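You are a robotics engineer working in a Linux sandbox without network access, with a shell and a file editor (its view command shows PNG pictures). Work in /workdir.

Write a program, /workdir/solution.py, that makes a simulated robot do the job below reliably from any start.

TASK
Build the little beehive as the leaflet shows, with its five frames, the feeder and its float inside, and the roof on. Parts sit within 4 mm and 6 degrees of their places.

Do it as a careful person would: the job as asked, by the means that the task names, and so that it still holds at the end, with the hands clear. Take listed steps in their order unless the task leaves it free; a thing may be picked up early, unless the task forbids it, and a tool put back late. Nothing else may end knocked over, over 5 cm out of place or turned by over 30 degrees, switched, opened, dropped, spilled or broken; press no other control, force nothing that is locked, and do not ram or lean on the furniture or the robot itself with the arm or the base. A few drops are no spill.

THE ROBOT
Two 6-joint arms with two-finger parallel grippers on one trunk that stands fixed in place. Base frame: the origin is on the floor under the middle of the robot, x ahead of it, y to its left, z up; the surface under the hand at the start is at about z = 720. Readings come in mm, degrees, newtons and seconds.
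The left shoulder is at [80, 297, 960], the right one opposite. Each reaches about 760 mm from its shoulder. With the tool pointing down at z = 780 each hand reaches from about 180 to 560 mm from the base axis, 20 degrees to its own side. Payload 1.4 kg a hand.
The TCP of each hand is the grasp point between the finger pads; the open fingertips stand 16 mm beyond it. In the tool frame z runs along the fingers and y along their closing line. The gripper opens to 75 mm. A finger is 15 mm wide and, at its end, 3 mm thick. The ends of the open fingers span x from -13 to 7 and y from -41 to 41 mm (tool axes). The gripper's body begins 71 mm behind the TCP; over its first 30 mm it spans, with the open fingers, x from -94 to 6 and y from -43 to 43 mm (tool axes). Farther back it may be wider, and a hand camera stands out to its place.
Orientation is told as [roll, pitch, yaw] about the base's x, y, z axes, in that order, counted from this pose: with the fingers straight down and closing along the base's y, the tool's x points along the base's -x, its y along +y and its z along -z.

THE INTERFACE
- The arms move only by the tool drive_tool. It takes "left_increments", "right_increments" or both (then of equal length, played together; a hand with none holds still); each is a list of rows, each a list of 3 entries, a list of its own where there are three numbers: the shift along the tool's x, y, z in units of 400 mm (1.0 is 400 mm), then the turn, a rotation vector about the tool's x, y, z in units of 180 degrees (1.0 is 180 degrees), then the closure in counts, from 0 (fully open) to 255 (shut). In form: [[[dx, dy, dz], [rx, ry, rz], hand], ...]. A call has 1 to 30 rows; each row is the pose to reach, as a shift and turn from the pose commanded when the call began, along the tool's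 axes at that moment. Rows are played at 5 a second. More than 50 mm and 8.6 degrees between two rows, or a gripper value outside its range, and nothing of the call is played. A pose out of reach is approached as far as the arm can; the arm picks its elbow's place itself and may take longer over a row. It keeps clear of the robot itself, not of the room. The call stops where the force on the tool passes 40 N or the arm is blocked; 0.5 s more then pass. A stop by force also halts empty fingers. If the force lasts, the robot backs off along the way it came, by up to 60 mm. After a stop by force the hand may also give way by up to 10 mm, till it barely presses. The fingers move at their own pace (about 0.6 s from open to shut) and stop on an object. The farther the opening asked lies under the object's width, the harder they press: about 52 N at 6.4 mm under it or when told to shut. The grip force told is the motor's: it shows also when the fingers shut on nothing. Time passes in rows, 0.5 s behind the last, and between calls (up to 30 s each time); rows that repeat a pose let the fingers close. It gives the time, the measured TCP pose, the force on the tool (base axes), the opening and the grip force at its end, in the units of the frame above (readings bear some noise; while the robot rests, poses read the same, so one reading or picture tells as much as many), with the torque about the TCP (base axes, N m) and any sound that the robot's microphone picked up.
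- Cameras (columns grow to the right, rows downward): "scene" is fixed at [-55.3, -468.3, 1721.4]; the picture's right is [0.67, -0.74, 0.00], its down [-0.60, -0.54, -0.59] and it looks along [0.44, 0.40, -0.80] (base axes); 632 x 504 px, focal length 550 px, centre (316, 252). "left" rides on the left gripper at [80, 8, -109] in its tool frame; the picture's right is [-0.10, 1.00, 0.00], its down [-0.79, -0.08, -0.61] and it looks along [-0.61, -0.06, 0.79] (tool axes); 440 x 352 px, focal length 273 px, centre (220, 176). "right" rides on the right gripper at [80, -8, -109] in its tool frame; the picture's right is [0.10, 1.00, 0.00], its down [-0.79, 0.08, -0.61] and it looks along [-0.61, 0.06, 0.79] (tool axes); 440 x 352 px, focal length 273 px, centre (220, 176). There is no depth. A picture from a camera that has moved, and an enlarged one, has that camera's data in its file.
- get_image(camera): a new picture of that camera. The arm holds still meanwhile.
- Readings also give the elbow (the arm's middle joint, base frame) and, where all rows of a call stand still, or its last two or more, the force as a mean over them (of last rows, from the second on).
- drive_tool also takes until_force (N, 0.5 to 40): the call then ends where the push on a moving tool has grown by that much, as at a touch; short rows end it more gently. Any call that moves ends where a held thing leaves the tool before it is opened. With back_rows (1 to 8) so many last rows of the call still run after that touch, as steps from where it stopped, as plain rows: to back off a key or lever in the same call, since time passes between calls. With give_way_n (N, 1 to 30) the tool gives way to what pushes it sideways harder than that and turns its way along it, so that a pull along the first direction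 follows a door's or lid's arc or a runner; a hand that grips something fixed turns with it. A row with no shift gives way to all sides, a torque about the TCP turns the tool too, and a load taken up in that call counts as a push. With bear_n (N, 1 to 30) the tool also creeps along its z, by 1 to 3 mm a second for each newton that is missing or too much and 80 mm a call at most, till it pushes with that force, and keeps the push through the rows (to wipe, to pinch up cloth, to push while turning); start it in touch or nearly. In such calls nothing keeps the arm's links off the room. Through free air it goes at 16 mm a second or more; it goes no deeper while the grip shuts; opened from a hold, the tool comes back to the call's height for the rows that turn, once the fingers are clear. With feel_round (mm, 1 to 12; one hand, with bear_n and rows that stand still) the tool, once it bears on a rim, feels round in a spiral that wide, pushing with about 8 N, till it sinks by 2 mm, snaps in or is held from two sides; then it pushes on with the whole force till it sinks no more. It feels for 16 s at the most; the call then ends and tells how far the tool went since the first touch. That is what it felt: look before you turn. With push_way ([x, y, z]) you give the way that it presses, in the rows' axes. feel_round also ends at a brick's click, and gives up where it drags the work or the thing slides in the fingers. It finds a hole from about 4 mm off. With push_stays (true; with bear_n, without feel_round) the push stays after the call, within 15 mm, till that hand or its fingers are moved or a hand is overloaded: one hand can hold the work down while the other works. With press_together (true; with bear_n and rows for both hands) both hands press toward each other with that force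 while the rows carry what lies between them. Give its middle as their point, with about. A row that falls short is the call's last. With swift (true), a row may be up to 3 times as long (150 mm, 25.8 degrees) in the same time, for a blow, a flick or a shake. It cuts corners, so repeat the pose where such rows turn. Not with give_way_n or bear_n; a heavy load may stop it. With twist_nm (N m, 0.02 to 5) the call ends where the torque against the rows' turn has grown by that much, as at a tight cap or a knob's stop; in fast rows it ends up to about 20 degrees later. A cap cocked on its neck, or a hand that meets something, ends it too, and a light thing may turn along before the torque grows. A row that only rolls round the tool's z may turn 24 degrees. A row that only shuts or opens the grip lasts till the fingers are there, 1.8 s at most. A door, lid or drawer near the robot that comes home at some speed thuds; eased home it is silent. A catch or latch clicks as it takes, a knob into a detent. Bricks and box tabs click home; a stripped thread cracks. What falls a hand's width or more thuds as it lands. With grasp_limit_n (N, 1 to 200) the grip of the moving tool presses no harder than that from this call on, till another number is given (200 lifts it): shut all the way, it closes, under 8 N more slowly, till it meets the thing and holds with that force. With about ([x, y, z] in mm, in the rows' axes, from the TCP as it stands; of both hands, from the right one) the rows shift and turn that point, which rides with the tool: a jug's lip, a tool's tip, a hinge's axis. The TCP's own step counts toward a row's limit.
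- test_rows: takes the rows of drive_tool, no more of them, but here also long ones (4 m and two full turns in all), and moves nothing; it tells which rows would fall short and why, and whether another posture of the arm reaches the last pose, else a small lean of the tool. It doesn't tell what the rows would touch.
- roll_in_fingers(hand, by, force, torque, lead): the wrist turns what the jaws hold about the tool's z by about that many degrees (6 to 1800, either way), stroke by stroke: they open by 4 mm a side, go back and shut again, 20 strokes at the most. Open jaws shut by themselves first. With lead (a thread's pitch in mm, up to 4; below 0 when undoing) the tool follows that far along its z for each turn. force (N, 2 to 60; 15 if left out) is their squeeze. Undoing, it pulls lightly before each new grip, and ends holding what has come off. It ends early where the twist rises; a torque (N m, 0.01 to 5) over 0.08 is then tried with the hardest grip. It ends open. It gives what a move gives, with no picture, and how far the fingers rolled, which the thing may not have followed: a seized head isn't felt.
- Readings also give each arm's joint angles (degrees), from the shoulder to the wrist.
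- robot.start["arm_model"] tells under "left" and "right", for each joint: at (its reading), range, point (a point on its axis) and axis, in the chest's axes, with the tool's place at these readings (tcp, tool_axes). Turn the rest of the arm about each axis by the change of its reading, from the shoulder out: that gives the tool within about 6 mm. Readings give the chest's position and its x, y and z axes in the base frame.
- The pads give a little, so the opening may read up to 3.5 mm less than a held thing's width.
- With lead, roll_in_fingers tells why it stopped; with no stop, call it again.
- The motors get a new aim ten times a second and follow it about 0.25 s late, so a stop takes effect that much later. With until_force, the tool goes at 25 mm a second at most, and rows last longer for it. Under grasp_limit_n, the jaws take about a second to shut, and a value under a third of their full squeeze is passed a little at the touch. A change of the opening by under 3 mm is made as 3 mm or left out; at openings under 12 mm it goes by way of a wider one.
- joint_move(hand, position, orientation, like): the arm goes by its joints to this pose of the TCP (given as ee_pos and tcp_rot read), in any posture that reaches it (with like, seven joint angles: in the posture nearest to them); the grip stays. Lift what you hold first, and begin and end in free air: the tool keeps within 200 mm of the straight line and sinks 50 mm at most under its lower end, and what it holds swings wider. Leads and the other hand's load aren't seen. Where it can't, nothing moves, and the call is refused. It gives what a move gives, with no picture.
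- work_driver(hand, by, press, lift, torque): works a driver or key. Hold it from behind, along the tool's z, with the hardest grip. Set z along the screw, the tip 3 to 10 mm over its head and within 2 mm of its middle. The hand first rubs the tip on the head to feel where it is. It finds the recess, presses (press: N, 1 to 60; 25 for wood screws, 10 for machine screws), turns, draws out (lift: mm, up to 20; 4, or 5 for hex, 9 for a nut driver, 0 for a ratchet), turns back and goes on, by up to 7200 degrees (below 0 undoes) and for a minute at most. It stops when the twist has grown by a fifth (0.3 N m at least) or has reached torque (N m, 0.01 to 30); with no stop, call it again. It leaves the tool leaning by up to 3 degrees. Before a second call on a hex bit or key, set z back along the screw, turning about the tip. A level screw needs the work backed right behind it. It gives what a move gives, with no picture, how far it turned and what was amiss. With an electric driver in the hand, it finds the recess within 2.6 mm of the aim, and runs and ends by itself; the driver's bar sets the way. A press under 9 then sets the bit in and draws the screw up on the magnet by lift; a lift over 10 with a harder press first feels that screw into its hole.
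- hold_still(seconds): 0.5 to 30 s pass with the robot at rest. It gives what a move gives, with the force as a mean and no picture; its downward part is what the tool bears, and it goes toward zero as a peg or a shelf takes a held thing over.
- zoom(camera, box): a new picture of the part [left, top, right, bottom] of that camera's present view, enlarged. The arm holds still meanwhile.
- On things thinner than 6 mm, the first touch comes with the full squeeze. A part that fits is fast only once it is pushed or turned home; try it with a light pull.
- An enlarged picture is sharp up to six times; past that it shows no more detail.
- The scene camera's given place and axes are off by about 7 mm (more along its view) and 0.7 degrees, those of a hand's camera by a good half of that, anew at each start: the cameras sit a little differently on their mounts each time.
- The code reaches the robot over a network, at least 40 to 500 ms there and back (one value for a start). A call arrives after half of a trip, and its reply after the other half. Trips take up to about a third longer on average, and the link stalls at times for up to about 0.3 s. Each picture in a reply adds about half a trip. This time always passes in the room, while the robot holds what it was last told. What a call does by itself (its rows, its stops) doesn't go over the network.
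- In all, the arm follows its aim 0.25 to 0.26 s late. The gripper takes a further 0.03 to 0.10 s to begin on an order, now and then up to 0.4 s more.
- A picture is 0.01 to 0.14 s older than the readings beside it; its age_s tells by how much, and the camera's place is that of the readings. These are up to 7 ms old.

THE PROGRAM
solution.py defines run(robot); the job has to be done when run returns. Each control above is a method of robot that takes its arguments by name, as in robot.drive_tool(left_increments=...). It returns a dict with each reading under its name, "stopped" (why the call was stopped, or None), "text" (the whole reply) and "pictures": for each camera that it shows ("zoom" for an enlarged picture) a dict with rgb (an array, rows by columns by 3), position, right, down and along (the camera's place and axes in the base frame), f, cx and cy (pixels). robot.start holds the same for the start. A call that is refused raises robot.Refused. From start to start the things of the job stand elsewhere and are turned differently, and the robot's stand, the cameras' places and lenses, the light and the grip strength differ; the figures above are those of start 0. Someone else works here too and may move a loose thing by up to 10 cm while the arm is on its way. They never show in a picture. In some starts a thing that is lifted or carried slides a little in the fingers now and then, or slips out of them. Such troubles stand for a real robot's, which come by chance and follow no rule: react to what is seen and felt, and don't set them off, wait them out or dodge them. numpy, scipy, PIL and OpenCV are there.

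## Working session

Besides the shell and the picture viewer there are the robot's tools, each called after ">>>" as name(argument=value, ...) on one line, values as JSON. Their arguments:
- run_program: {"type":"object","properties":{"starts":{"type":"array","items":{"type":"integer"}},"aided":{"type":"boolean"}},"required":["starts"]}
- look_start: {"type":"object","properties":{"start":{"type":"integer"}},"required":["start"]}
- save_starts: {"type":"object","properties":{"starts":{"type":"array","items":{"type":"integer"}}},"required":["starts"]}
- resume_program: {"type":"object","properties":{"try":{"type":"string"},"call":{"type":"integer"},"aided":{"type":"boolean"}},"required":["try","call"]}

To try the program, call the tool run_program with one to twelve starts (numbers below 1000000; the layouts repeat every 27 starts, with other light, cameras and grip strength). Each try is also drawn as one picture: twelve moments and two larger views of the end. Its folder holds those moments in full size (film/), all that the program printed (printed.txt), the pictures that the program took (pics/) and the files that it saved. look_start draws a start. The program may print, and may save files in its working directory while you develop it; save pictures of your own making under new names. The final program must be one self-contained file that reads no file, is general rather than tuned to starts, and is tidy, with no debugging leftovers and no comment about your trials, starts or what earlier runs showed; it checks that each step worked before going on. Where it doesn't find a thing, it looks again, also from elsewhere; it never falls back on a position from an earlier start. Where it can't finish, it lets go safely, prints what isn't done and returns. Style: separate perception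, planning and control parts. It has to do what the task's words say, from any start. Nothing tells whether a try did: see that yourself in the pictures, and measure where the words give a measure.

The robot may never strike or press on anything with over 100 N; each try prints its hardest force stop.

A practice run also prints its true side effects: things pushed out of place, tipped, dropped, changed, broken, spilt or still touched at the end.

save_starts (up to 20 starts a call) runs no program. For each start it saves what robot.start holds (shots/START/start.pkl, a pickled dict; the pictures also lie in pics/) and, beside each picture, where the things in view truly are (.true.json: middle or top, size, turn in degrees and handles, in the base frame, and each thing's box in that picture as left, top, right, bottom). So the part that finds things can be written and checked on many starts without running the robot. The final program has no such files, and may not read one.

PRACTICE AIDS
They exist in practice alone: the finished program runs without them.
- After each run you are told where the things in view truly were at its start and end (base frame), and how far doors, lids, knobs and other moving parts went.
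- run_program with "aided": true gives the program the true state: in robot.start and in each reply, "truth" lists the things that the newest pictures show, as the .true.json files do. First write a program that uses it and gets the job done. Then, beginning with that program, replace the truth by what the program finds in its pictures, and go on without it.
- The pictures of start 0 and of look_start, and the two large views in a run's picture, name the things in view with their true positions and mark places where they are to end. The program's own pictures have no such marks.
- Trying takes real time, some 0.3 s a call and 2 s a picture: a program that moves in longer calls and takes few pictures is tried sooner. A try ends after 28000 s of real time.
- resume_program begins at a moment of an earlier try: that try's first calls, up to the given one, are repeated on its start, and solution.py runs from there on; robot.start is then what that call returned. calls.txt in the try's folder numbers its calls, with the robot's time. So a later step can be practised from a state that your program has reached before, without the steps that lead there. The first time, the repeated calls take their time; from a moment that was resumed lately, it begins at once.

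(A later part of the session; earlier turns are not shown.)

```bash
cd /workdir; cat src/m8_site.py src/m9_hand.py src/ma_scout.py
```

```text
from m7_steps import *

# ======================================================================================
# Planning 3: where the hive should stand. No one site suits both arms for every step,
# so the hive is slid on the bench when the steps to come are easier elsewhere.
# ======================================================================================

OUTLINE = np.array([T[:2, 3] for a, b in itertools.pairwise(
    [(-117, 87), (117, 87), (117, -87), (70, -87), (70, -125), (-70, -125), (-70, -87), (-117, -87), (-117, 87)])
    for T in between(shift(*a), shift(*b), 10, 1)])
HAND_CORNERS = np.array([(x, y, z) for x, half, z in ((-94, 44, -62), (9, 44, -62), (-94, 44, -105), (9, 44, -105),
                                                       (-150, 36, -130), (-150, 36, -200), (102, 24, -103))
                         for y in (-half, half)], float)


def ground_distance(points, thing):
    """Distance on the table from points to a thing's outline, below zero inside."""
    T, (low, high) = thing.pose, thing.shape.bounds[:, :2]
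    local = (points - T[:2, 3]) @ T[:2, :2]
    x, y = np.moveaxis(np.maximum(low - local, local - high), -1, 0)
    return np.hypot(np.maximum(x, 0), np.maximum(y, 0)) + np.minimum(np.maximum(x, y), 0)


def bench_limits(belief):
    """Least and greatest x at which something may stand."""
    x = belief.things["runner rack"].pose[0, 3]
    return max(PLATFORM_FRONT + 10, x + BENCH_FRONT), x + BACKDROP.low[0, 0]


def bystanders(belief, but):
    return [thing for thing in belief.known() if thing.parent is None and thing is not but and thing.shape is not PLATFORM]


class Sites:
    """A grid of poses to which the hive could be slid; the first is where it stands."""

    MARGIN, MOVE_COST, LATER_MOVE_COST, ASIDE_COST = 6.0, 0.7, 2.5, 0.8

    def __init__(self, belief):
        self.belief = belief
        floor = belief.things["floor"]
        near, far = bench_limits(belief)
        x, y = floor.pose[:2, 3]
        xs = np.arange(min(np.ceil((near + 60 - x) / 15), 0), max((far - 80 - x) / 15, 0) + 0.1)
        cells = np.array(sorted(itertools.product(xs, range(-32, 33), range(36)), key=any), int)
        poses = on_table(x + 15 * cells[:, 0], y + 10 * cells[:, 1], yaw_of(floor.pose) + 10 * cells[:, 2])
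        large = [thing for thing in bystanders(belief, floor) if thing.name not in SMALL]
        roomy = np.min([ground_distance(poses[:, :2, 3], thing) for thing in large], axis=0) > 80
        cells, poses = cells[roomy], poses[roomy]
        outlines = OUTLINE @ poses[:, :2, :2].transpose(0, 2, 1) + poses[:, None, :2, 3]
        rooms = [ground_distance(outlines, thing).min(1) for thing in large]
        rooms += [outlines[..., 0].min(1) - max(PLATFORM_FRONT + 10, near - 30), far - outlines[..., 0].max(1)]
        free = np.all([room >= min(self.MARGIN, room[0]) for room in rooms], axis=0)
        self.cells, self.poses, self.room = cells[free], poses[free], np.min(rooms, axis=0)[free]
        self.small = {thing: ground_distance(outlines[free], thing).min(1) for thing in bystanders(belief, floor) if thing.name in SMALL}

    def _ways(self, staying):
        """Cost of the way to each site past these small things, and each site's forerunner on it."""
        index = {cell: k for k, cell in enumerate(map(tuple, self.cells))
                 if all(self.small[thing][k] >= min(10, self.small[thing][0]) for thing in staying)}
        moves = [move for move in itertools.product((-1, 0, 1), repeat=3) if move > (0, 0, 0)]
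        links = [(k, index[cell], np.linalg.norm([15 * dx, 10 * dy, 20 * da])) for (x, y, a), k in index.items()
                 for dx, dy, da in moves for cell in [(x + dx, y + dy, (a + da) % 36)] if cell in index]
        a, b, length = np.array(links + [(0, 0, 0)]).T
        a, b = a.astype(int), b.astype(int)
        tightness = 1 + (np.maximum(22 - np.min([self.room] + [self.small[thing] for thing in staying], axis=0), 0) / 10) ** 2
        graph = sparse.coo_matrix((length * (tightness[a] + tightness[b]) / 2000, (a, b)), (len(self.cells),) * 2)
        return csgraph.dijkstra(graph, directed=False, indices=0, return_predecessors=True)

    def _leaves_room(self, tools, opening):
        """For each site and tool pose: whether the hand stays clear of the hive."""
        hand, room = hand_points(opening)[::5], np.ones((len(self.poses), len(tools)), bool)
        for k, tool in enumerate(tools):
            points = moved(tool, hand)
            points = points[points[:, 2] < TABLE + POST_TOP + 12, :2]
            near = np.linalg.norm(self.poses[:, :2, 3] - tool[:2, 3], axis=1) < 310
            local = np.abs((points - self.poses[near, None, :2, 3]) @ self.poses[near, :2, :2])
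            room[near, k] = ((local[..., 0] > 125) | (local[..., 1] > 95)).all(1)
        return room

    def _ease_of_placing(self, step, side, chosen):
        """For each site and each of the chosen grips: the slack at the part's entry, with the best spin."""
        obstacles = surroundings(self.belief) + TRUNK[:1]
        if step.name == "entrance block":
            obstacles += [(thing.shape, thing.pose) for thing in self.belief.known() if thing.line[-1].name == "frame rack"]
        best = np.full((len(self.poses), len(chosen)), -np.inf)
        for spin, fitting in zip(step.spins, step.fitting):
            entries, grasps = (self.poses @ step.entry @ spin)[:, None], step.grips.held[chosen]
            slack = np.where(fitting[chosen], slack_at(self.belief.arms[side], entries, grasps, step.stroke), -np.inf)
            site, grip = np.nonzero(slack > np.maximum(best, 0))
            goals = entries[site, 0] @ grasps[grip]
            corners = HAND_CORNERS @ goals[:, :3, :3].transpose(0, 2, 1) + goals[:, None, :3, 3]
            corners[..., :2] += SWAY * entries[site, :, :2, 2]
            for shape, T in obstacles:
                local = moved(inv(T), corners)
                near = np.nonzero(((local > shape.bounds[0] - 12) & (local < shape.bounds[1] + 12)).all(2).any(1))[0]
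                hit = near[((local[near, :, None] > shape.low - 12) & (local[near, :, None] < shape.high + 12)).all(3).any((1, 2))]
                slack[site[hit], grip[hit]] = -np.inf
            best = np.maximum(best, slack)
        return best

    def _strains(self, step, gone):
        """How awkward a step is at each site (0 if easy, about 1 if just possible): as its part lies, and once it is set aside."""
        belief, thing, grips = self.belief, self.belief.things[step.name], step.grips
        direct, aside, fetchable = np.zeros((3, len(self.poses)))
        for side, free, slack, costs in grasps_at_hand(belief, thing, grips, gone):
            kept = np.argsort(costs - ease(slack))[:50]
            eases = ease(np.minimum(slack[kept], self._ease_of_placing(step, side, free[kept]))) - 0.5 * costs[kept]
            direct = np.maximum(direct, np.where(self._leaves_room(thing.pose @ grips.open[free[kept]], grips.opening), eases, 0).max(1))
        if thing.name in SMALL or (thing.name in ROUGH_GRIPS and direct.max() < 3):
            rough = ROUGH_GRIPS[thing.name]
            for side, free, _, _ in grasps_at_hand(belief, thing, rough, gone):
                plain = np.argsort(grips.costs)[:36]
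                aside = np.maximum(aside, (ease(self._ease_of_placing(step, side, plain)) - 0.5 * grips.costs[plain]).max(1))
                fetchable += self._leaves_room(thing.pose @ rough.open[free[::1 + len(free) // 60]], rough.opening).any(1)
        wanted = min(10.0, max(direct.max(), aside.max()))
        direct, aside = (np.where(best > min(3.0, 0.7 * wanted), (np.maximum(wanted - best, 0) / 7) ** 2, 50.0) for best in (direct, aside))
        return np.minimum(direct, aside + self.ASIDE_COST + 50 * (fetchable == 0)), aside + 50 * (fetchable[0] == 0)

    def choose(self, steps):
        """The poses along which to slide the hive before these steps, and the small things to set aside first."""
        things = [self.belief.things[step.name] for step in steps]
        hive = self.belief.family(self.belief.things["floor"])
        strains = [self._strains(step, hive + things[:k]) for k, step in enumerate(steps)]
        plans = []
        for aside in itertools.chain(*(itertools.combinations(self.small, count) for count in range(len(self.small) + 1))):
            later = np.zeros(len(self.poses))
            for thing, strain in zip(things[::-1], strains[::-1]):
                here = strain[thing in aside] + later
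                later = np.minimum(here, here.min() + self.LATER_MOVE_COST * (4 if thing.name in ("cork", "roof") else 1))
            cost, forerunner = self._ways([thing for thing in self.small if thing not in aside])
            cost = cost + here + self.MOVE_COST * (cost > 0) + self.ASIDE_COST * len(aside)
            plans.append((cost.min(), cost.argmin(), forerunner, aside))
        _, site, forerunner, aside = min(plans, key=lambda plan: plan[0])
        path = [site]
        while path[0]:
            path.insert(0, forerunner[path[0]])
        return self.poses[path], aside


def plan_slide(belief, path):
    """The hand, the part that it grips, its grips and the grasp (hive axes) that go farthest along the path, and how far."""
    floor = belief.things["floor"]
    family = belief.family(floor)
    posts = [shift(x * END_WALL_X, y * LONG_WALL_Y, POST_TOP - 26) for x in (-1, 1) for y in (-1, 1)]
    handles = [(floor, Grips(21.6, 44, posts, yaws=range(0, 360, 90), leans=(-10, 0, 10, 20, 30)))]
    handles += [(thing, Grips(10, 22, [shift(0, 0, 99)], (0, -30, 30))) for thing in family if "wall" in thing.name]
    handles += [(thing, STEP[thing.name].grips) for thing in family if thing.name == "crown board"]
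    options = []
    for (thing, grips), (side, arm) in itertools.product(handles, belief.arms.items()):
        grasps = inv(floor.pose) @ thing.pose @ grips.held
        slack = np.minimum.accumulate(slack_over(arm, path[:, None] @ grasps, HOVER))
        for grasp, cost, left in zip(grasps, grips.costs, slack.T):
            reach = int((left > 4).sum())
            if reach > 1:
                cost += 12 * (thing.name in ("back wall", "front wall", "crown board"))  # these would shift in their seats
                options.append((3 * reach + ease(left[reach - 1]) - cost, side, thing, grips, grasp, reach))
    for _, side, thing, grips, grasp, reach in sorted(options, key=lambda option: -option[0]):
        if Space(belief, side, grips.opening).alone().room(floor.pose @ grasp, 3) > 1.5:
            space = Space(belief, side, grips.opening, ignore=family).alone()
            if all(space.room(T @ grasp, 12) > 10 for T in path[1:reach]):
                return side, thing, grips, grasp, reach
    return None


def spots_aside(belief, step, path):
    """Free poses on the bench for a part, clear of the hive's path; first those from which its step is easiest."""
    thing, grips = belief.things[step.name], step.grips
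    near, far = bench_limits(belief)
    x, y, yaw = (g.ravel() for g in np.meshgrid(np.arange(near + 40, far, 25), np.arange(-800, 801, 25), np.arange(0, 180, 45)))
    poses = on_table(x, y, yaw + yaw_of(thing.pose))
    outline = SKIN[thing.shape][::7, :2] @ poses[:, :2, :2].transpose(0, 2, 1) + poses[:, None, :2, 3]
    others = [other for other in bystanders(belief, thing) if other.name != "floor"]
    room = np.min([ground_distance(outline, other).min(1) for other in others], axis=0)
    off_path = np.linalg.norm(poses[:, None, :2, 3] - path[:, :2, 3], axis=2) - np.linalg.norm(OUTLINE, axis=1).max() - thing.shape.bounds[1, 0]
    free = (room > 20) & (off_path.min(1) > 15) & (outline[..., 0].min(1) > near + 20) & (outline[..., 0].max(1) < far + 60)
    poses, room, off_site = poses[free], room[free], off_path[free, -1]
    merit = np.zeros(len(poses))
    for arm in belief.arms.values():
        placing = np.where(step.fitting, slack_at(arm, (path[-1] @ step.entry @ step.spins)[:, None], grips.held, step.stroke), 0).max(0)
        picking = slack_over(arm, poses[:, None] @ grips.held, HOVER)
        merit = np.maximum(merit, ease(np.minimum(picking, np.maximum(placing, 3))).max(1) / 12 + 0.5 * (picking > 8).mean(1))
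    merit += np.minimum(room, 70) / 150 + np.minimum(off_site, 110) / 150 + np.minimum(poses[:, 0, 3], 290) / 100
    return poses[np.argsort(np.linalg.norm(poses[:, :2, 3] - thing.pose[:2, 3], axis=1) / 700 - merit)]
from m8_site import *

# ======================================================================================
# Control 1: one arm
# ======================================================================================


class Trouble(Exception):
    """A step didn't go as planned."""


class NoWay(Trouble):
    """An arm can't get where it should."""


class Dropped(Trouble):
    """A part has slipped out of the fingers."""


class Hand:
    """Moves one arm by true poses of its tool and keeps the belief up with it."""

    FAST, SLOW, CREEP = (45.0, 8.0), (14.0, 3.0), (3.0, 0.8)

    def __init__(self, robot, belief, side):
        self.robot, self.belief, self.side, self.model = robot, belief, side, belief.arms[side]
        self.command = self.model.reading
        self.closure, self.load, self.hold = 0, None, 0.0
        self.last_miss = np.zeros(6)

    @property
    def pose(self):
        return self.model.pose

    @property
    def opening(self):
        return self.model.opening

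    def space(self):
        return Space(self.belief, self.side, self.opening, self.load, self.load and inv(self.load.local))

    def _play(self, commands, slow, jolt, **options):
        """Plays commanded poses; returns why the robot stopped, if it did."""
        for first in range(0, len(commands), 30):
            chunk = commands[first:first + 30]
            twists = [twist_of(inv(self.command) @ T) for T in chunk]
            rows = [[(t[:3] / 400).tolist(), (t[3:] / np.pi).tolist(), self.closure] for t in twists]
            try:
                reply = self.robot.drive_tool(**{self.side + "_increments": rows}, **options)
            except self.robot.Refused as refusal:
                raise Trouble(f"a move was refused: {refusal}") from refusal
            reading, stopped = tool_reading(reply, self.side), reply["stopped"]
            if not stopped and "bear_n" not in options and gap(reading, chunk[-1])[0] > 22:
                stopped = "it fell short"
            passed = [reading] if stopped else chunk[:-1] + [reading]
            self.belief.arm_moved(self.side, passed, reply[self.side + "_grip_width"], slow and not stopped, jolt)
            self.command = reading if stopped else chunk[-1]
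            if self.load is not None and self.opening < max(self.hold - 3, self.hold / 2):
                raise Dropped(f"the {self.load.name} has slipped out of the fingers")
            if stopped:
                return stopped
        return None

    def move(self, *legs, jolt=0.0, **options):
        """Goes straight to each of these poses in turn; a leg is a pose and a pace."""
        commands, last = [self.command], self.pose
        for goal, pace in legs:
            for T in between(last, goal, 25, 5):
                commands += between(commands[-1], self.model.command_for(T), *pace)
            last = goal
        return self._play(commands[1:], True, jolt, **options)

    def lower(self, tool):
        """Comes down to a pose from above, ending at a touch if the way is long; tells whether it got there."""
        guard = {"until_force": 12} if self.pose[2, 3] - tool[2, 3] > 14 else {}
        stopped = self.move((lifted(tool, 7), self.SLOW), (tool, self.CREEP), **guard)
        return not stopped and self.pose[2, 3] - tool[2, 3] < 10

    def learn(self, share):
        """After a move in free air: counts later rows from nearer to where the arm came to rest, the more so where it sticks."""
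        miss = twist_of(inv(self.command) @ self.model.reading)
        stuck = miss * self.last_miss > 0.6 * self.last_miss ** 2
        self.command, self.last_miss = self.command @ step(np.where(stuck, max(share, 0.7), share) * miss), miss

    def grip(self, opening, **options):
        closure = int(round(255 * (1 - np.clip(opening, 0, 75) / 75)))
        if closure != self.closure:
            self.closure = closure
            self._play([self.command] * 3, True, 0.05, **options)
        return self.opening

    def bear(self, force, feel=None):
        """Creeps straight down till it pushes with this force; with feel (mm) it seeks an opening that far around."""
        options, before = {} if feel is None else {"feel_round": feel}, self.model.reading[:3, 3]
        way = self.command[:3, :3].T @ (self.model.command_for(lifted(self.pose, -30))[:3, 3] - before)
        command = self.command.copy()
        if not self._play([self.command] * (1 if feel else 5), True, 0.1, bear_n=force, push_way=(way / np.linalg.norm(way)).tolist(), **options):
            command[:3, 3] = self.model.reading[:3, 3] - [0, 0, force / 2]
            self.command = command

    def rise(self, height):
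        """Goes straight up, as far as the arm reaches."""
        self.move((highest(self.model, self.pose, self.pose[2, 3] + height), self.SLOW), jolt=0.1)

    def travel(self, goal):
        way = self.space().route(self.pose, goal)
        if way is None:
            raise NoWay(f"no clear way for the {self.side} hand")
        rows, last = [], self.command
        commands = [self.model.command_for(T) for T in way]
        for command, following in zip(commands, commands[1:] + [None]):
            if following is None or (np.array(gap(last, following)) > self.FAST).any():
                rows += between(last, command, *self.FAST)
                last = command
        stopped = self._play(rows, False, 0.0)
        if stopped:
            raise Trouble(f"the {self.side} hand didn't get where it was sent: {stopped}")
        self.learn(0.4)
from m9_hand import *

# ======================================================================================
# Control 2: moving the cameras, to find things and to learn the arms' errors
# ======================================================================================


def other_side(side):
    return SIDES[side == "left"]


def bearing_from(side, target):
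    return np.arctan2(*(target - SHOULDER[side])[1::-1]) / DEG


class Scout:
    # Spots (x, y) of the bench that the left hand searches; the right hand takes their mirror images.
    LOOKOUTS = ((420, 350), (430, 680), (400, 60), (240, 400), (240, 80), (520, 200))

    def __init__(self, belief, eyes, hands):
        self.belief, self.eyes, self.hands = belief, eyes, hands

    def park(self, side):
        if self.hands[side].load is None and gap(self.hands[side].pose, PARKED[side])[0] > 30:
            self.hands[side].travel(PARKED[side])

    def _go_to_first(self, side, tools, keep_off=()):
        """Takes a hand to the first of these poses that is well clear, also of some more shapes; tells whether there was one."""
        hand = self.hands[side]
        space, tries = hand.space(), 0
        for tool in tools:
            if tries < 12 and space.room(tool) > 30 and clearance(space.points(tool), keep_off, 45) >= 45:
                if tool is hand.pose:
                    return True
                tries += 1
                if space.route(hand.pose, tool):
                    hand.travel(tool)
                    return True
        return False

    def turn_to(self, side, target, distance, elevation, bearing=None):
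        """Points a hand's camera at a place; tells whether it could."""
        return self._go_to_first(side, viewpoints(self.belief, side, target, distance, elevation, bearing)[:150])

    def search(self, camera, wanted, around=None):
        """Takes a picture, corrects the belief by it, and searches it for those of the wanted things that are lost."""
        picture = self.eyes.take(camera, around)
        self.eyes.explain([picture])
        for thing in wanted:
            if thing.lost:
                self.eyes.find(picture, thing)

    def confirm(self, thing, side=None, elevation=60, aside=0):
        """Looks at a thing from near by; a loose thing that doesn't show there is lost again."""
        side = side or SIDES[int(thing.middle[1] < 0)]
        distance = 300 if thing.name in SMALL else 380
        if self.turn_to(side, thing.middle, distance, elevation, bearing_from(side, thing.middle) + aside):
            picture = self.eyes.take(side)
            if self.belief.family(thing) == [self.belief.things["floor"]]:
                self.eyes.settle_front(picture, thing)
            if self.eyes.explain([picture], [thing]).denies(self.belief.family(thing)):
                self.belief.lose(thing)
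                self.eyes.find(picture, thing)

    def locate(self, wanted):
        """Searches for lost things: with the fixed camera, then with the hands' cameras from ever other places."""
        unsure = [thing for thing in wanted if thing.lost]
        free = [side for side in SIDES if self.hands[side].load is None]
        for side in free:
            self.park(side)
        views = [("scene", None, 0)] + [(side, np.array([x, y * (1 if side == "left" else -1), TABLE + 20.0]), aside)
                                        for aside in (0, 60, -60) for x, y in self.LOOKOUTS for side in free]
        for camera, spot, aside in views:
            if spot is None or self.turn_to(camera, spot, 400, 62, bearing_from(camera, spot) + aside):
                self.search(camera, unsure)
            for thing in list(unsure):
                if not thing.lost:
                    self.confirm(thing, None if len(free) == 2 else free[0])
                    if not thing.lost:
                        unsure.remove(thing)
            if not unsure:
                return
        raise Trouble("can't find: " + ", ".join(thing.name for thing in unsure))

    def survey(self):
        """Finds everything, then looks from more sides till both arms' errors are well known."""
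        things = self.belief.things
        for stage in STAGES:
            self.locate([things[name] for name in stage])
        for side, rack in (("left", "wall rack"), ("right", "frame rack")):
            self.park(other_side(side))
            for name, elevation, aside in (("floor", 70, 60), (rack, 50, -50), ("floor", 45, -30)):
                self.confirm(things[name], side, elevation, aside)
        self.park("right")
        self.eyes.measure_platform()

    def watch(self, side, stage, keep_off):
        """Sets a hand where its camera best sees a part go in, out of the way of these shapes; else parks it."""
        hand = self.hands[side]
        hand.grip(75)
        tools = viewpoints(self.belief, side, stage.middle, 400, 35)
        tools = tools[::max(1, len(tools) // 160)]
        ratings = [stage.vagueness((tool @ hand.model.mount)[:3, 3]) for tool in tools]
        uv, depth = self.eyes.picture_from(side, self.eyes.lenses[side]).project(stage.middle)
        if 300 < depth < 560 and np.abs(uv - (220, 100)).max() < 65:
            tools, ratings = tools + [hand.pose], ratings + [0.8 * stage.vagueness(hand.model.camera.pose[:3, 3])]
        if self._go_to_first(side, [tools[k] for k in np.argsort(ratings)], keep_off):
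            log("watch", side, "%.2f best %.2f scene %.2f" % (stage.vagueness(hand.model.camera.pose[:3, 3]), min(ratings), stage.vagueness(self.belief.cameras["scene"].pose[:3, 3])))
            return True
        self.park(side)
        return False
```

```bash
cd /workdir; cat src/m1_base.py src/m2_shapes.py
```

```text
"""Builds the little beehive with two arms.

Parts of this file, in order: geometry, the kit's shapes, perception (belief, tracking, search),
planning, control, and the job itself. Units are mm, degrees (radians in twists) and seconds.
"""
import functools
import itertools

import cv2
import numpy as np
from scipy import linalg, sparse
from scipy.sparse import csgraph

# ======================================================================================
# Geometry: poses are 4x4 matrices, twists are (shift, rotation vector)
# ======================================================================================

TABLE = 720.0
SIDES = ("left", "right")
DEG = np.pi / 180


def step(twist):
    T = np.eye(4)
    T[:3, :3] = cv2.Rodrigues(np.array(twist[3:], float))[0]
    T[:3, 3] = twist[:3]
    return T


def step_within(twist, limits):
    return step(np.clip(twist, -limits, limits))


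def twist_of(T):
    R = T[:3, :3]
    axis = np.array([R[2, 1] - R[1, 2], R[0, 2] - R[2, 0], R[1, 0] - R[0, 1]]) / 2
    if np.trace(R) < 2.999:
        axis = cv2.Rodrigues(np.ascontiguousarray(R))[0].ravel()
    return np.r_[T[:3, 3], axis]


def shift(x=0.0, y=0.0, z=0.0):
    T = np.eye(4)
    T[:3, 3] = x, y, z
    return T


def turn(axis, degrees):
    """Turn about the axis 'x', 'y' or 'z'; an array of angles gives an array of poses."""
    i, j = {"x": (1, 2), "y": (2, 0), "z": (0, 1)}[axis]
    angle = np.asarray(degrees, float) * DEG
    T = np.tile(np.eye(4), angle.shape + (1, 1))
    T[..., i, i] = T[..., j, j] = np.cos(angle)
    T[..., j, i] = np.sin(angle)
    T[..., i, j] = -np.sin(angle)
    return T


def inv(T):
    out = np.eye(4)
    out[:3, :3] = T[:3, :3].T
    out[:3, 3] = -T[:3, 3] @ T[:3, :3]
    return out


def moved(T, points):
    return np.asarray(points, float) @ T[:3, :3].T + T[:3, 3]


def adjoint(T):
    """Takes a twist in the axes of T to one in the base frame."""
    R, (x, y, z) = T[:3, :3], T[:3, 3]
    A = np.zeros((6, 6))
    A[:3, :3] = A[3:, 3:] = R
    A[:3, 3:] = np.array([[0, -z, y], [z, 0, -x], [-y, x, 0]]) @ R
    return A


def gap(A, B):
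    """Distance (mm) and angle (degrees) between two poses."""
    twist = twist_of(inv(A) @ B)
    return np.linalg.norm(twist[:3]), np.linalg.norm(twist[3:]) / DEG


def between(A, B, mm, degrees):
    """Poses on the straight way from A (left out) to B, in steps of at most this size."""
    distance, angle = gap(A, B)
    count = max(1, int(np.ceil(max(distance / mm, angle / degrees))))
    twist = twist_of(inv(A) @ B)
    return [A @ step(twist * k / count) for k in range(1, count + 1)]


def yaw_of(T):
    return np.arctan2(T[1, 0], T[0, 0]) / DEG


def on_table(x, y, yaw=0.0):
    """A pose on the table; arrays give an array of poses."""
    T = turn("z", yaw)
    T[..., 0, 3], T[..., 1, 3], T[..., 2, 3] = x, y, TABLE
    return T


def lifted(T, height):
    return shift(0, 0, height) @ T


DOWN = turn("y", 180)


def pose_from_reading(position, rpy):
    return shift(*position) @ turn("z", rpy[2]) @ turn("y", rpy[1]) @ turn("x", rpy[0]) @ DOWN


# The arm: each joint as (offset from the one before, axis); the fingers lie beside the roll axis.
UPPER_ARM, FOREARM, ELBOW_OFFSET, WRIST, HAND, HAND_OFFSET = 264.0, 245.0, 60.0, 73.9, 166.5, 44.0
JOINTS = (((0, 0, 0), "z"), ((20, 0, 0), "y"), ((0, 0, UPPER_ARM), "y"),
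          ((-ELBOW_OFFSET, 0, FOREARM), "y"), ((0, 0, WRIST), "x"), ((0, 0, 0), "z"))
SHOULDER = {"left": np.array([60.0, 300.0, 960.0]), "right": np.array([60.0, -300.0, 960.0])}
JOINT_LOW = np.array([-110.0, -88.0, 26.0, -88.0, -88.0, -118.0])
JOINT_HIGH = np.array([110.0, 118.0, 175.0, 88.0, 88.0, 118.0])


def link_poses(base, angles):
    """The poses of the six links and, last, of the tool."""
    poses = [base]
    for (offset, axis), angle in zip(JOINTS, angles):
        poses.append(poses[-1] @ shift(*offset) @ turn(axis, angle))
    return poses[1:] + [poses[-1] @ shift(HAND_OFFSET, 0, HAND)]


def tool_at(side, angles):
    return link_poses(shift(*SHOULDER[side]), angles)[-1]


def joint_angles(side, tool):
    """Joint angles for one tool pose or many; the arm is stretched toward what is out of reach."""
    across, fingers, position = (np.moveaxis(tool[..., :3, k], -1, 0) for k in (0, 2, 3))
    x, y, z = (position[k] - HAND * fingers[k] - HAND_OFFSET * across[k] - SHOULDER[side][k] for k in range(3))
    pan = np.arctan2(y, x)
    cos, sin = np.cos(pan), np.sin(pan)
    swing = np.arcsin(np.clip(sin * fingers[0] - cos * fingers[1], -1, 1))
    pitch = np.arctan2(cos * fingers[0] + sin * fingers[1], fingers[2]) % (2 * np.pi)
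    out = np.hypot(x, y) - JOINTS[1][0][0] - WRIST * np.sin(pitch)
    up = z - WRIST * np.cos(pitch)
    lower = np.hypot(FOREARM, ELBOW_OFFSET)
    bend = np.arccos(np.clip((out ** 2 + up ** 2 - UPPER_ARM ** 2 - lower ** 2) / (2 * UPPER_ARM * lower), -1, 1))
    lift = np.arctan2(out, up) - np.arctan2(lower * np.sin(bend), UPPER_ARM + lower * np.cos(bend))
    elbow = bend + np.arctan2(ELBOW_OFFSET, FOREARM)
    radial, sideways = cos * across[0] + sin * across[1], cos * across[1] - sin * across[0]
    roll = np.arctan2(np.cos(swing) * sideways + np.sin(swing) * (np.sin(pitch) * radial + np.cos(pitch) * across[2]),
                      np.cos(pitch) * radial - np.sin(pitch) * across[2])
    return np.stack([pan, lift, elbow, pitch - lift - elbow, swing, roll], -1) / DEG


def slack(angles):
    """How many degrees the tightest joint has left; the elbow's last ones count half, as they add little reach."""
    return np.minimum((angles - JOINT_LOW) * [1, 1, 0.5, 1, 1, 1], JOINT_HIGH - angles).min(-1)
from m1_base import *

# ======================================================================================
# Shapes of the kit and of the robot: unions of boxes. A part's origin is the middle of its
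# foot, x runs along it, z is up. The hive's front is its -y side.
# ======================================================================================

# Colour of a top and of a side face as (red - green, blue - green, brightness), all logarithmic
# and counted from the table's colour, and the spread of the first two.
MATERIALS = {
    "table": ((0, 0, 0), (0, 0, -0.5), 0.045),
    "white": ((-0.04, 0.03, 0.33), (0, -0.02, -0.22), 0.05),
    "blue": ((-0.35, 0.34, -0.19), (-0.28, 0.30, -0.67), 0.08),
    "wood": ((0.31, -0.23, -0.35), (0.34, -0.28, -0.72), 0.06),
    "pine": ((0.15, -0.35, 0.07), (0.19, -0.39, -0.54), 0.065),
    "cork": ((0.21, -0.31, 0.0), (0.24, -0.35, -0.55), 0.065),
    "comb": ((0.33, -0.84, -1.0), (0.33, -0.84, -1.3), 0.16),
    "green": ((-0.52, -0.30, -0.26), (-0.49, -0.38, -1.04), 0.11),
    "felt": ((-0.26, -0.11, -0.41), (-0.25, -0.11, -0.56), 0.055),
    "red": ((0.74, -0.05, -0.25), (0.75, -0.09, -0.65), 0.11),
    "steel": ((-0.05, 0.08, 0.1), (0.10, -0.07, -0.7), 0.13),
    "paint": ((-0.05, 0.11, -0.6), (-0.05, 0.11, -1.1), 0.07),
    "robot": ((-0.05, 0.09, -0.8), (-0.05, 0.09, -1.1), 0.07),
}
MATERIAL = {name: k for k, name in enumerate(MATERIALS)}
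COLOUR = np.array([m[:2] for m in MATERIALS.values()], np.float32)
COLOUR_SPREAD = np.array([m[2] for m in MATERIALS.values()], np.float32)
SAMPLE_STEP = 1.5


class Shape:
    """Boxes, and samples of the edges that a camera can see on them."""

    def __init__(self, boxes, lines=None):
        corners = np.array([b[:3] for b in boxes], float)
        self.low, self.high = corners.min(2), corners.max(2)
        self.material = np.array([MATERIAL[b[3]] for b in boxes])
        self.bounds = np.array([self.low.min(0), self.high.max(0)])
        self.middle = self.bounds.mean(0)
        self.corners = np.array(list(itertools.product(*self.bounds.T)))
        runs = list(self._box_edges()) if lines is None else [self._line(*line) for line in lines]
        runs = [run for run in runs if len(run[0])]
        self.points = np.concatenate([run[0] for run in runs] + [np.zeros((0, 3))])
        self.along = np.concatenate([np.tile(run[1], (len(run[0]), 1)) for run in runs] + [np.zeros((0, 3))])
        self.edge = np.repeat(np.arange(len(runs)), [len(run[0]) for run in runs]).astype(int)

    @staticmethod
    def _line(a, b):
        a, b = np.array(a, float), np.array(b, float)
        length = np.linalg.norm(b - a)
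        count = max(1, round(length / SAMPLE_STEP))
        return a + np.outer((np.arange(count) + 0.5) / count, b - a), (b - a) / length

    def _box_edges(self):
        """The stretches of the boxes' edges where the surface of the union bends."""
        for low, high in zip(self.low, self.high):
            for axis, su, sv in itertools.product(range(3), (-1, 1), (-1, 1)):
                u, v = np.eye(3)[(axis + 1) % 3] * su, np.eye(3)[(axis + 2) % 3] * sv
                start = np.where(u + v > 0, high, low)
                points, along = self._line(start, np.where(np.arange(3) == axis, high, start))
                beside, other, across = (self.distance(points + 0.05 * d) <= 0 for d in (u - v, v - u, u + v))
                convex, concave = ~(beside | other | across), across & (beside != other)
                rounding = 0.15 * (u + v) * convex[:, None]
                yield (points - rounding)[convex | concave], along

    def distance(self, points):
        """Distance of points from the shape, below zero inside."""
        out = np.maximum(self.low - points[:, None], points[:, None] - self.high)
        return (np.linalg.norm(np.maximum(out, 0), axis=2) + np.minimum(out.max(2), 0)).min(1)


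def block(half_x, half_y, z, material):
    return [((-half_x, half_x), (-half_y, half_y), z, material)]


def mirrored(boxes, axes):
    for axis in axes:
        k = "xy".index(axis)
        boxes = boxes + [b[:k] + ((-b[k][0], -b[k][1]),) + b[k + 1:] for b in boxes]
    return boxes


def ring(radius, z, sides=24):
    rim = moved_ring(radius, z, sides)
    return list(zip(rim, np.roll(rim, 1, axis=0)))


def moved_ring(radius, z, sides):
    return turn("z", np.arange(sides) * 360 / sides)[:, :3] @ [radius, 0, z, 1]


def disc(radius, z, material):
    return [b for a in np.arange(9, 90, 12) * DEG for b in block(radius * np.cos(a), radius * np.sin(a), z, material)]


FLOOR_TOP, POST_TOP, WALL_HEIGHT = 14.7, 129.7, 115.0
END_WALL_X, LONG_WALL_Y, SLOT_Y = 106.3, 76.3, 12.05
LEDGE_TOP, SLOT_BOTTOM, NOTCH_BOTTOM, LUG_BOTTOM = 87.9, 78.2, 20.0, 85.5


def floor_boxes():
    z = (FLOOR_TOP, POST_TOP)
    post = [((101.3, 117), (71.3, 87), z, "wood"), ((95.4, 101.3), (81.7, 87), z, "wood"),
            ((111.7, 117), (65.4, 71.3), z, "wood"), ((95.4, 100.7), (65.4, 70.7), z, "wood")]
    holder = [((40.6, 47.9), (-101, -83.5), (FLOOR_TOP, 30.3), "wood"),
              ((34.3, 40.6), (-101, -95.9), (FLOOR_TOP, 30.3), "wood")]
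    landing = [((-70, 70), (-125.2, -87), (0, FLOOR_TOP), "wood")]
    return block(117, 87, (0, FLOOR_TOP), "wood") + landing + mirrored(post, "xy") + mirrored(holder, "x")


def long_wall_boxes(material):
    z = (67.9, LEDGE_TOP)
    ledge = [((-92.5, 92.5), (-9.9, -5), z, "pine"), ((-92.5, 92.5), (-18, -14.2), z, "pine"),
             ((-90.7, 90.7), (-14.2, -9.9), (z[0], SLOT_BOTTOM), "pine")]
    return block(99, 5, (0, WALL_HEIGHT), material) + ledge + mirrored([((90.7, 92.5), (-14.2, -9.9), z, "pine")], "x")


def runner_boxes():
    teeth = [((max(-90, x - 7.2), min(90, x + 7.2)), (-1.9, 1.9), (NOTCH_BOTTOM, 30), "steel") for x in range(-90, 91, 30)]
    return block(90, 1.9, (0, NOTCH_BOTTOM), "steel") + teeth


SHAPES = {
    "floor": Shape(floor_boxes()),
    "end wall": Shape(block(69, 5, (0, WALL_HEIGHT), "white")),
    "back wall": Shape(long_wall_boxes("white")),
    "front wall": Shape(long_wall_boxes("blue")),
    "entrance block": Shape(block(40, 6, (8.6, 30), "red") + mirrored([((10.2, 40), (-6, 6), (0, 8.6), "red")], "x")),
    "runner": Shape(runner_boxes()),
    "frame": Shape(block(69, 7, (LUG_BOTTOM, 93), "pine") + block(49, 1.5, (6, LUG_BOTTOM), "comb") + block(49, 7, (-0.5, 6), "pine")
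                   + mirrored([((49, 55), (-10, 10), (-0.5, 84.6), "pine")], "x")),
    "feeder": Shape(block(52, 8, (0, 4), "green") + mirrored([((-54.3, 54.3), (8, 11), (0, 92.8), "green")], "y")
                    + mirrored([((52, 54.3), (-8, 8), (0, 92.8), "green"), ((54.3, 69), (-7, 7), (LUG_BOTTOM, 92.8), "green")], "x")),
    "float": Shape(block(48, 6, (0, 12), "pine")),
    "crown board": Shape(block(116, 86, (5.2, 11.2), "pine") + mirrored([((43.2, 56.8), (-60, 60), (11.2, 28), "wood")], "x")),
    "cork": Shape(disc(17, (11, 24), "cork") + disc(12, (0, 11), "cork"), ring(16.8, 23.9) + ring(16.8, 11.3)),
    "roof": Shape(block(127, 97, (0, 48.5), "felt") + block(90, 9, (48.5, 68), "wood")),
    "wall rack": Shape([((-113, 113), (-13.7, 141.3), (0, 35.5), "wood")]),
    "runner rack": Shape([((-104, 104), (-10.5, 44), (0, 17.5), "wood")]),
    "frame rack": Shape([((-69, 69), (-220.4, 18.7), (0, 17.3), "wood")]),
}

# How far a part strays in its seat (standard deviations: mm along, and degrees about, its axes).
PLAY = {
    "end wall": ((1.2, 0.3, 0.1), (0.25, 0.1, 0.2)), "back wall": ((1.2, 0.3, 0.1), (0.25, 0.1, 0.2)),
    "front wall": ((1.2, 0.3, 0.1), (0.25, 0.1, 0.2)), "entrance block": ((0.5, 0.9, 0.1), (0.5, 0.1, 0.8)),
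    "runner": ((0.4, 0.15, 0.15), (0.7, 0.1, 0.1)), "frame": ((1.4, 0.6, 0.2), (0.4, 0.1, 0.5)),
    "feeder": ((1.4, 0.6, 0.2), (0.4, 0.1, 0.5)), "float": ((2.5, 1.2, 1), (0.5, 0.5, 1)),
    "crown board": ((1, 1, 0.2), (0.1, 0.1, 0.5)), "cork": ((0.7, 0.7, 0.5), (0.5, 0.5, 0.5)), "roof": ((2, 2, 0.5), (0.2, 0.2, 1)),
}

# What stands in each rack: name, kind and the place of its slot.
RACKS = {
    "wall rack": [("back wall", "back wall", 0), ("front wall", "front wall", 53.1),
                  ("end wall 1", "end wall", 90.3), ("end wall 2", "end wall", 127.4)],
    "runner rack": [("runner 1", "runner", 0), ("runner 2", "runner", 33)],
    "frame rack": [(f"frame {k + 1}", "frame", -40.05 * k) for k in range(5)] + [("feeder", "feeder", -200.25)],
}
RACK_SEAT = 8.0
# Counted from the runner rack: the bench's front edge, and the space that is left to the leaflet and the props.
BENCH_FRONT = -250.0
BACKDROP = Shape([((125 + 0.45 * z, 600), (-560, 60), (z, z + 50), "table") for z in range(0, 300, 50)]
                 + [((230, 600), (-900, -560), (0, 300), "table")], [])
SMALL = ("entrance block", "float", "cork")
LOOSE = ("floor", "roof", "crown board") + SMALL
KIND = {name: kind for slots in RACKS.values() for name, kind, _ in slots} | {name: name for name in LOOSE}


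def finger_thickness(height):
    return 3.2 + 0.21 * height if height < 28 else min(30.0, 9.1 + 0.5 * (height - 28))


def finger_shape(sign):
    """A finger in tool axes, counted from its pad: a stack of boxes, with its straight edges as lines."""
    heights = (0, 2, 4, 7, 10, 14, 18, 23, 28, 35, 43, 52, 61, 75, 87)
    boxes = [((-6.5 - 0.95 * (a + b) / 2 if b <= 61 else -94, 6.5), (0, sign * finger_thickness((a + b) / 2)),
              (16 - b, 16 - a), "robot") for a, b in zip(heights, heights[1:])]
    return Shape(boxes, [])


FINGERS = {sign: finger_shape(sign) for sign in (-1, 1)}
PALM = Shape([((-94, 9), (-44, 44), (-105, -62), "robot"), ((-80, -8), (-36, 36), (-200, -105), "robot"),
              ((-150, -80), (-36, 36), (-200, -130), "robot"), ((-14, 72), (-10, 10), (-136, -116), "robot"),
              ((68, 102), (-24, 24), (-138, -103), "robot")], [])
LINKS = {1: Shape([((-40, 40), (-45, 45), (-45, UPPER_ARM + 40), "robot")], []),
         2: Shape([((-100, 35), (-45, 45), (-40, 60), "robot"), ((-92, -28), (-36, 36), (60, FOREARM + 35), "robot")], []),
         3: Shape([((-45, 45), (-45, 45), (-35, WRIST + 35), "robot")], [])}
PLATFORM_FRONT = 163.0
PLATFORM_BOX = [((-80, PLATFORM_FRONT), (-428, 428), (796, 859), "paint")]
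PLATFORM = Shape(PLATFORM_BOX, [])
PLATFORM_EDGE = Shape(PLATFORM_BOX, [((PLATFORM_FRONT, -400, 858.9), (PLATFORM_FRONT, 400, 858.9))])
POSTS = Shape([((-72, -18), (-27, 27), (860, 1500), "robot")] + mirrored([((10, 110), (250, 350), (860, 1000), "robot")], "y"), [])
TRUNK = [(PLATFORM, np.eye(4)), (POSTS, np.eye(4))]


def hand_shapes(tool, opening):
    return [(PALM, tool)] + [(FINGERS[sign], tool @ shift(0, sign * opening / 2, 0)) for sign in (-1, 1)]
```

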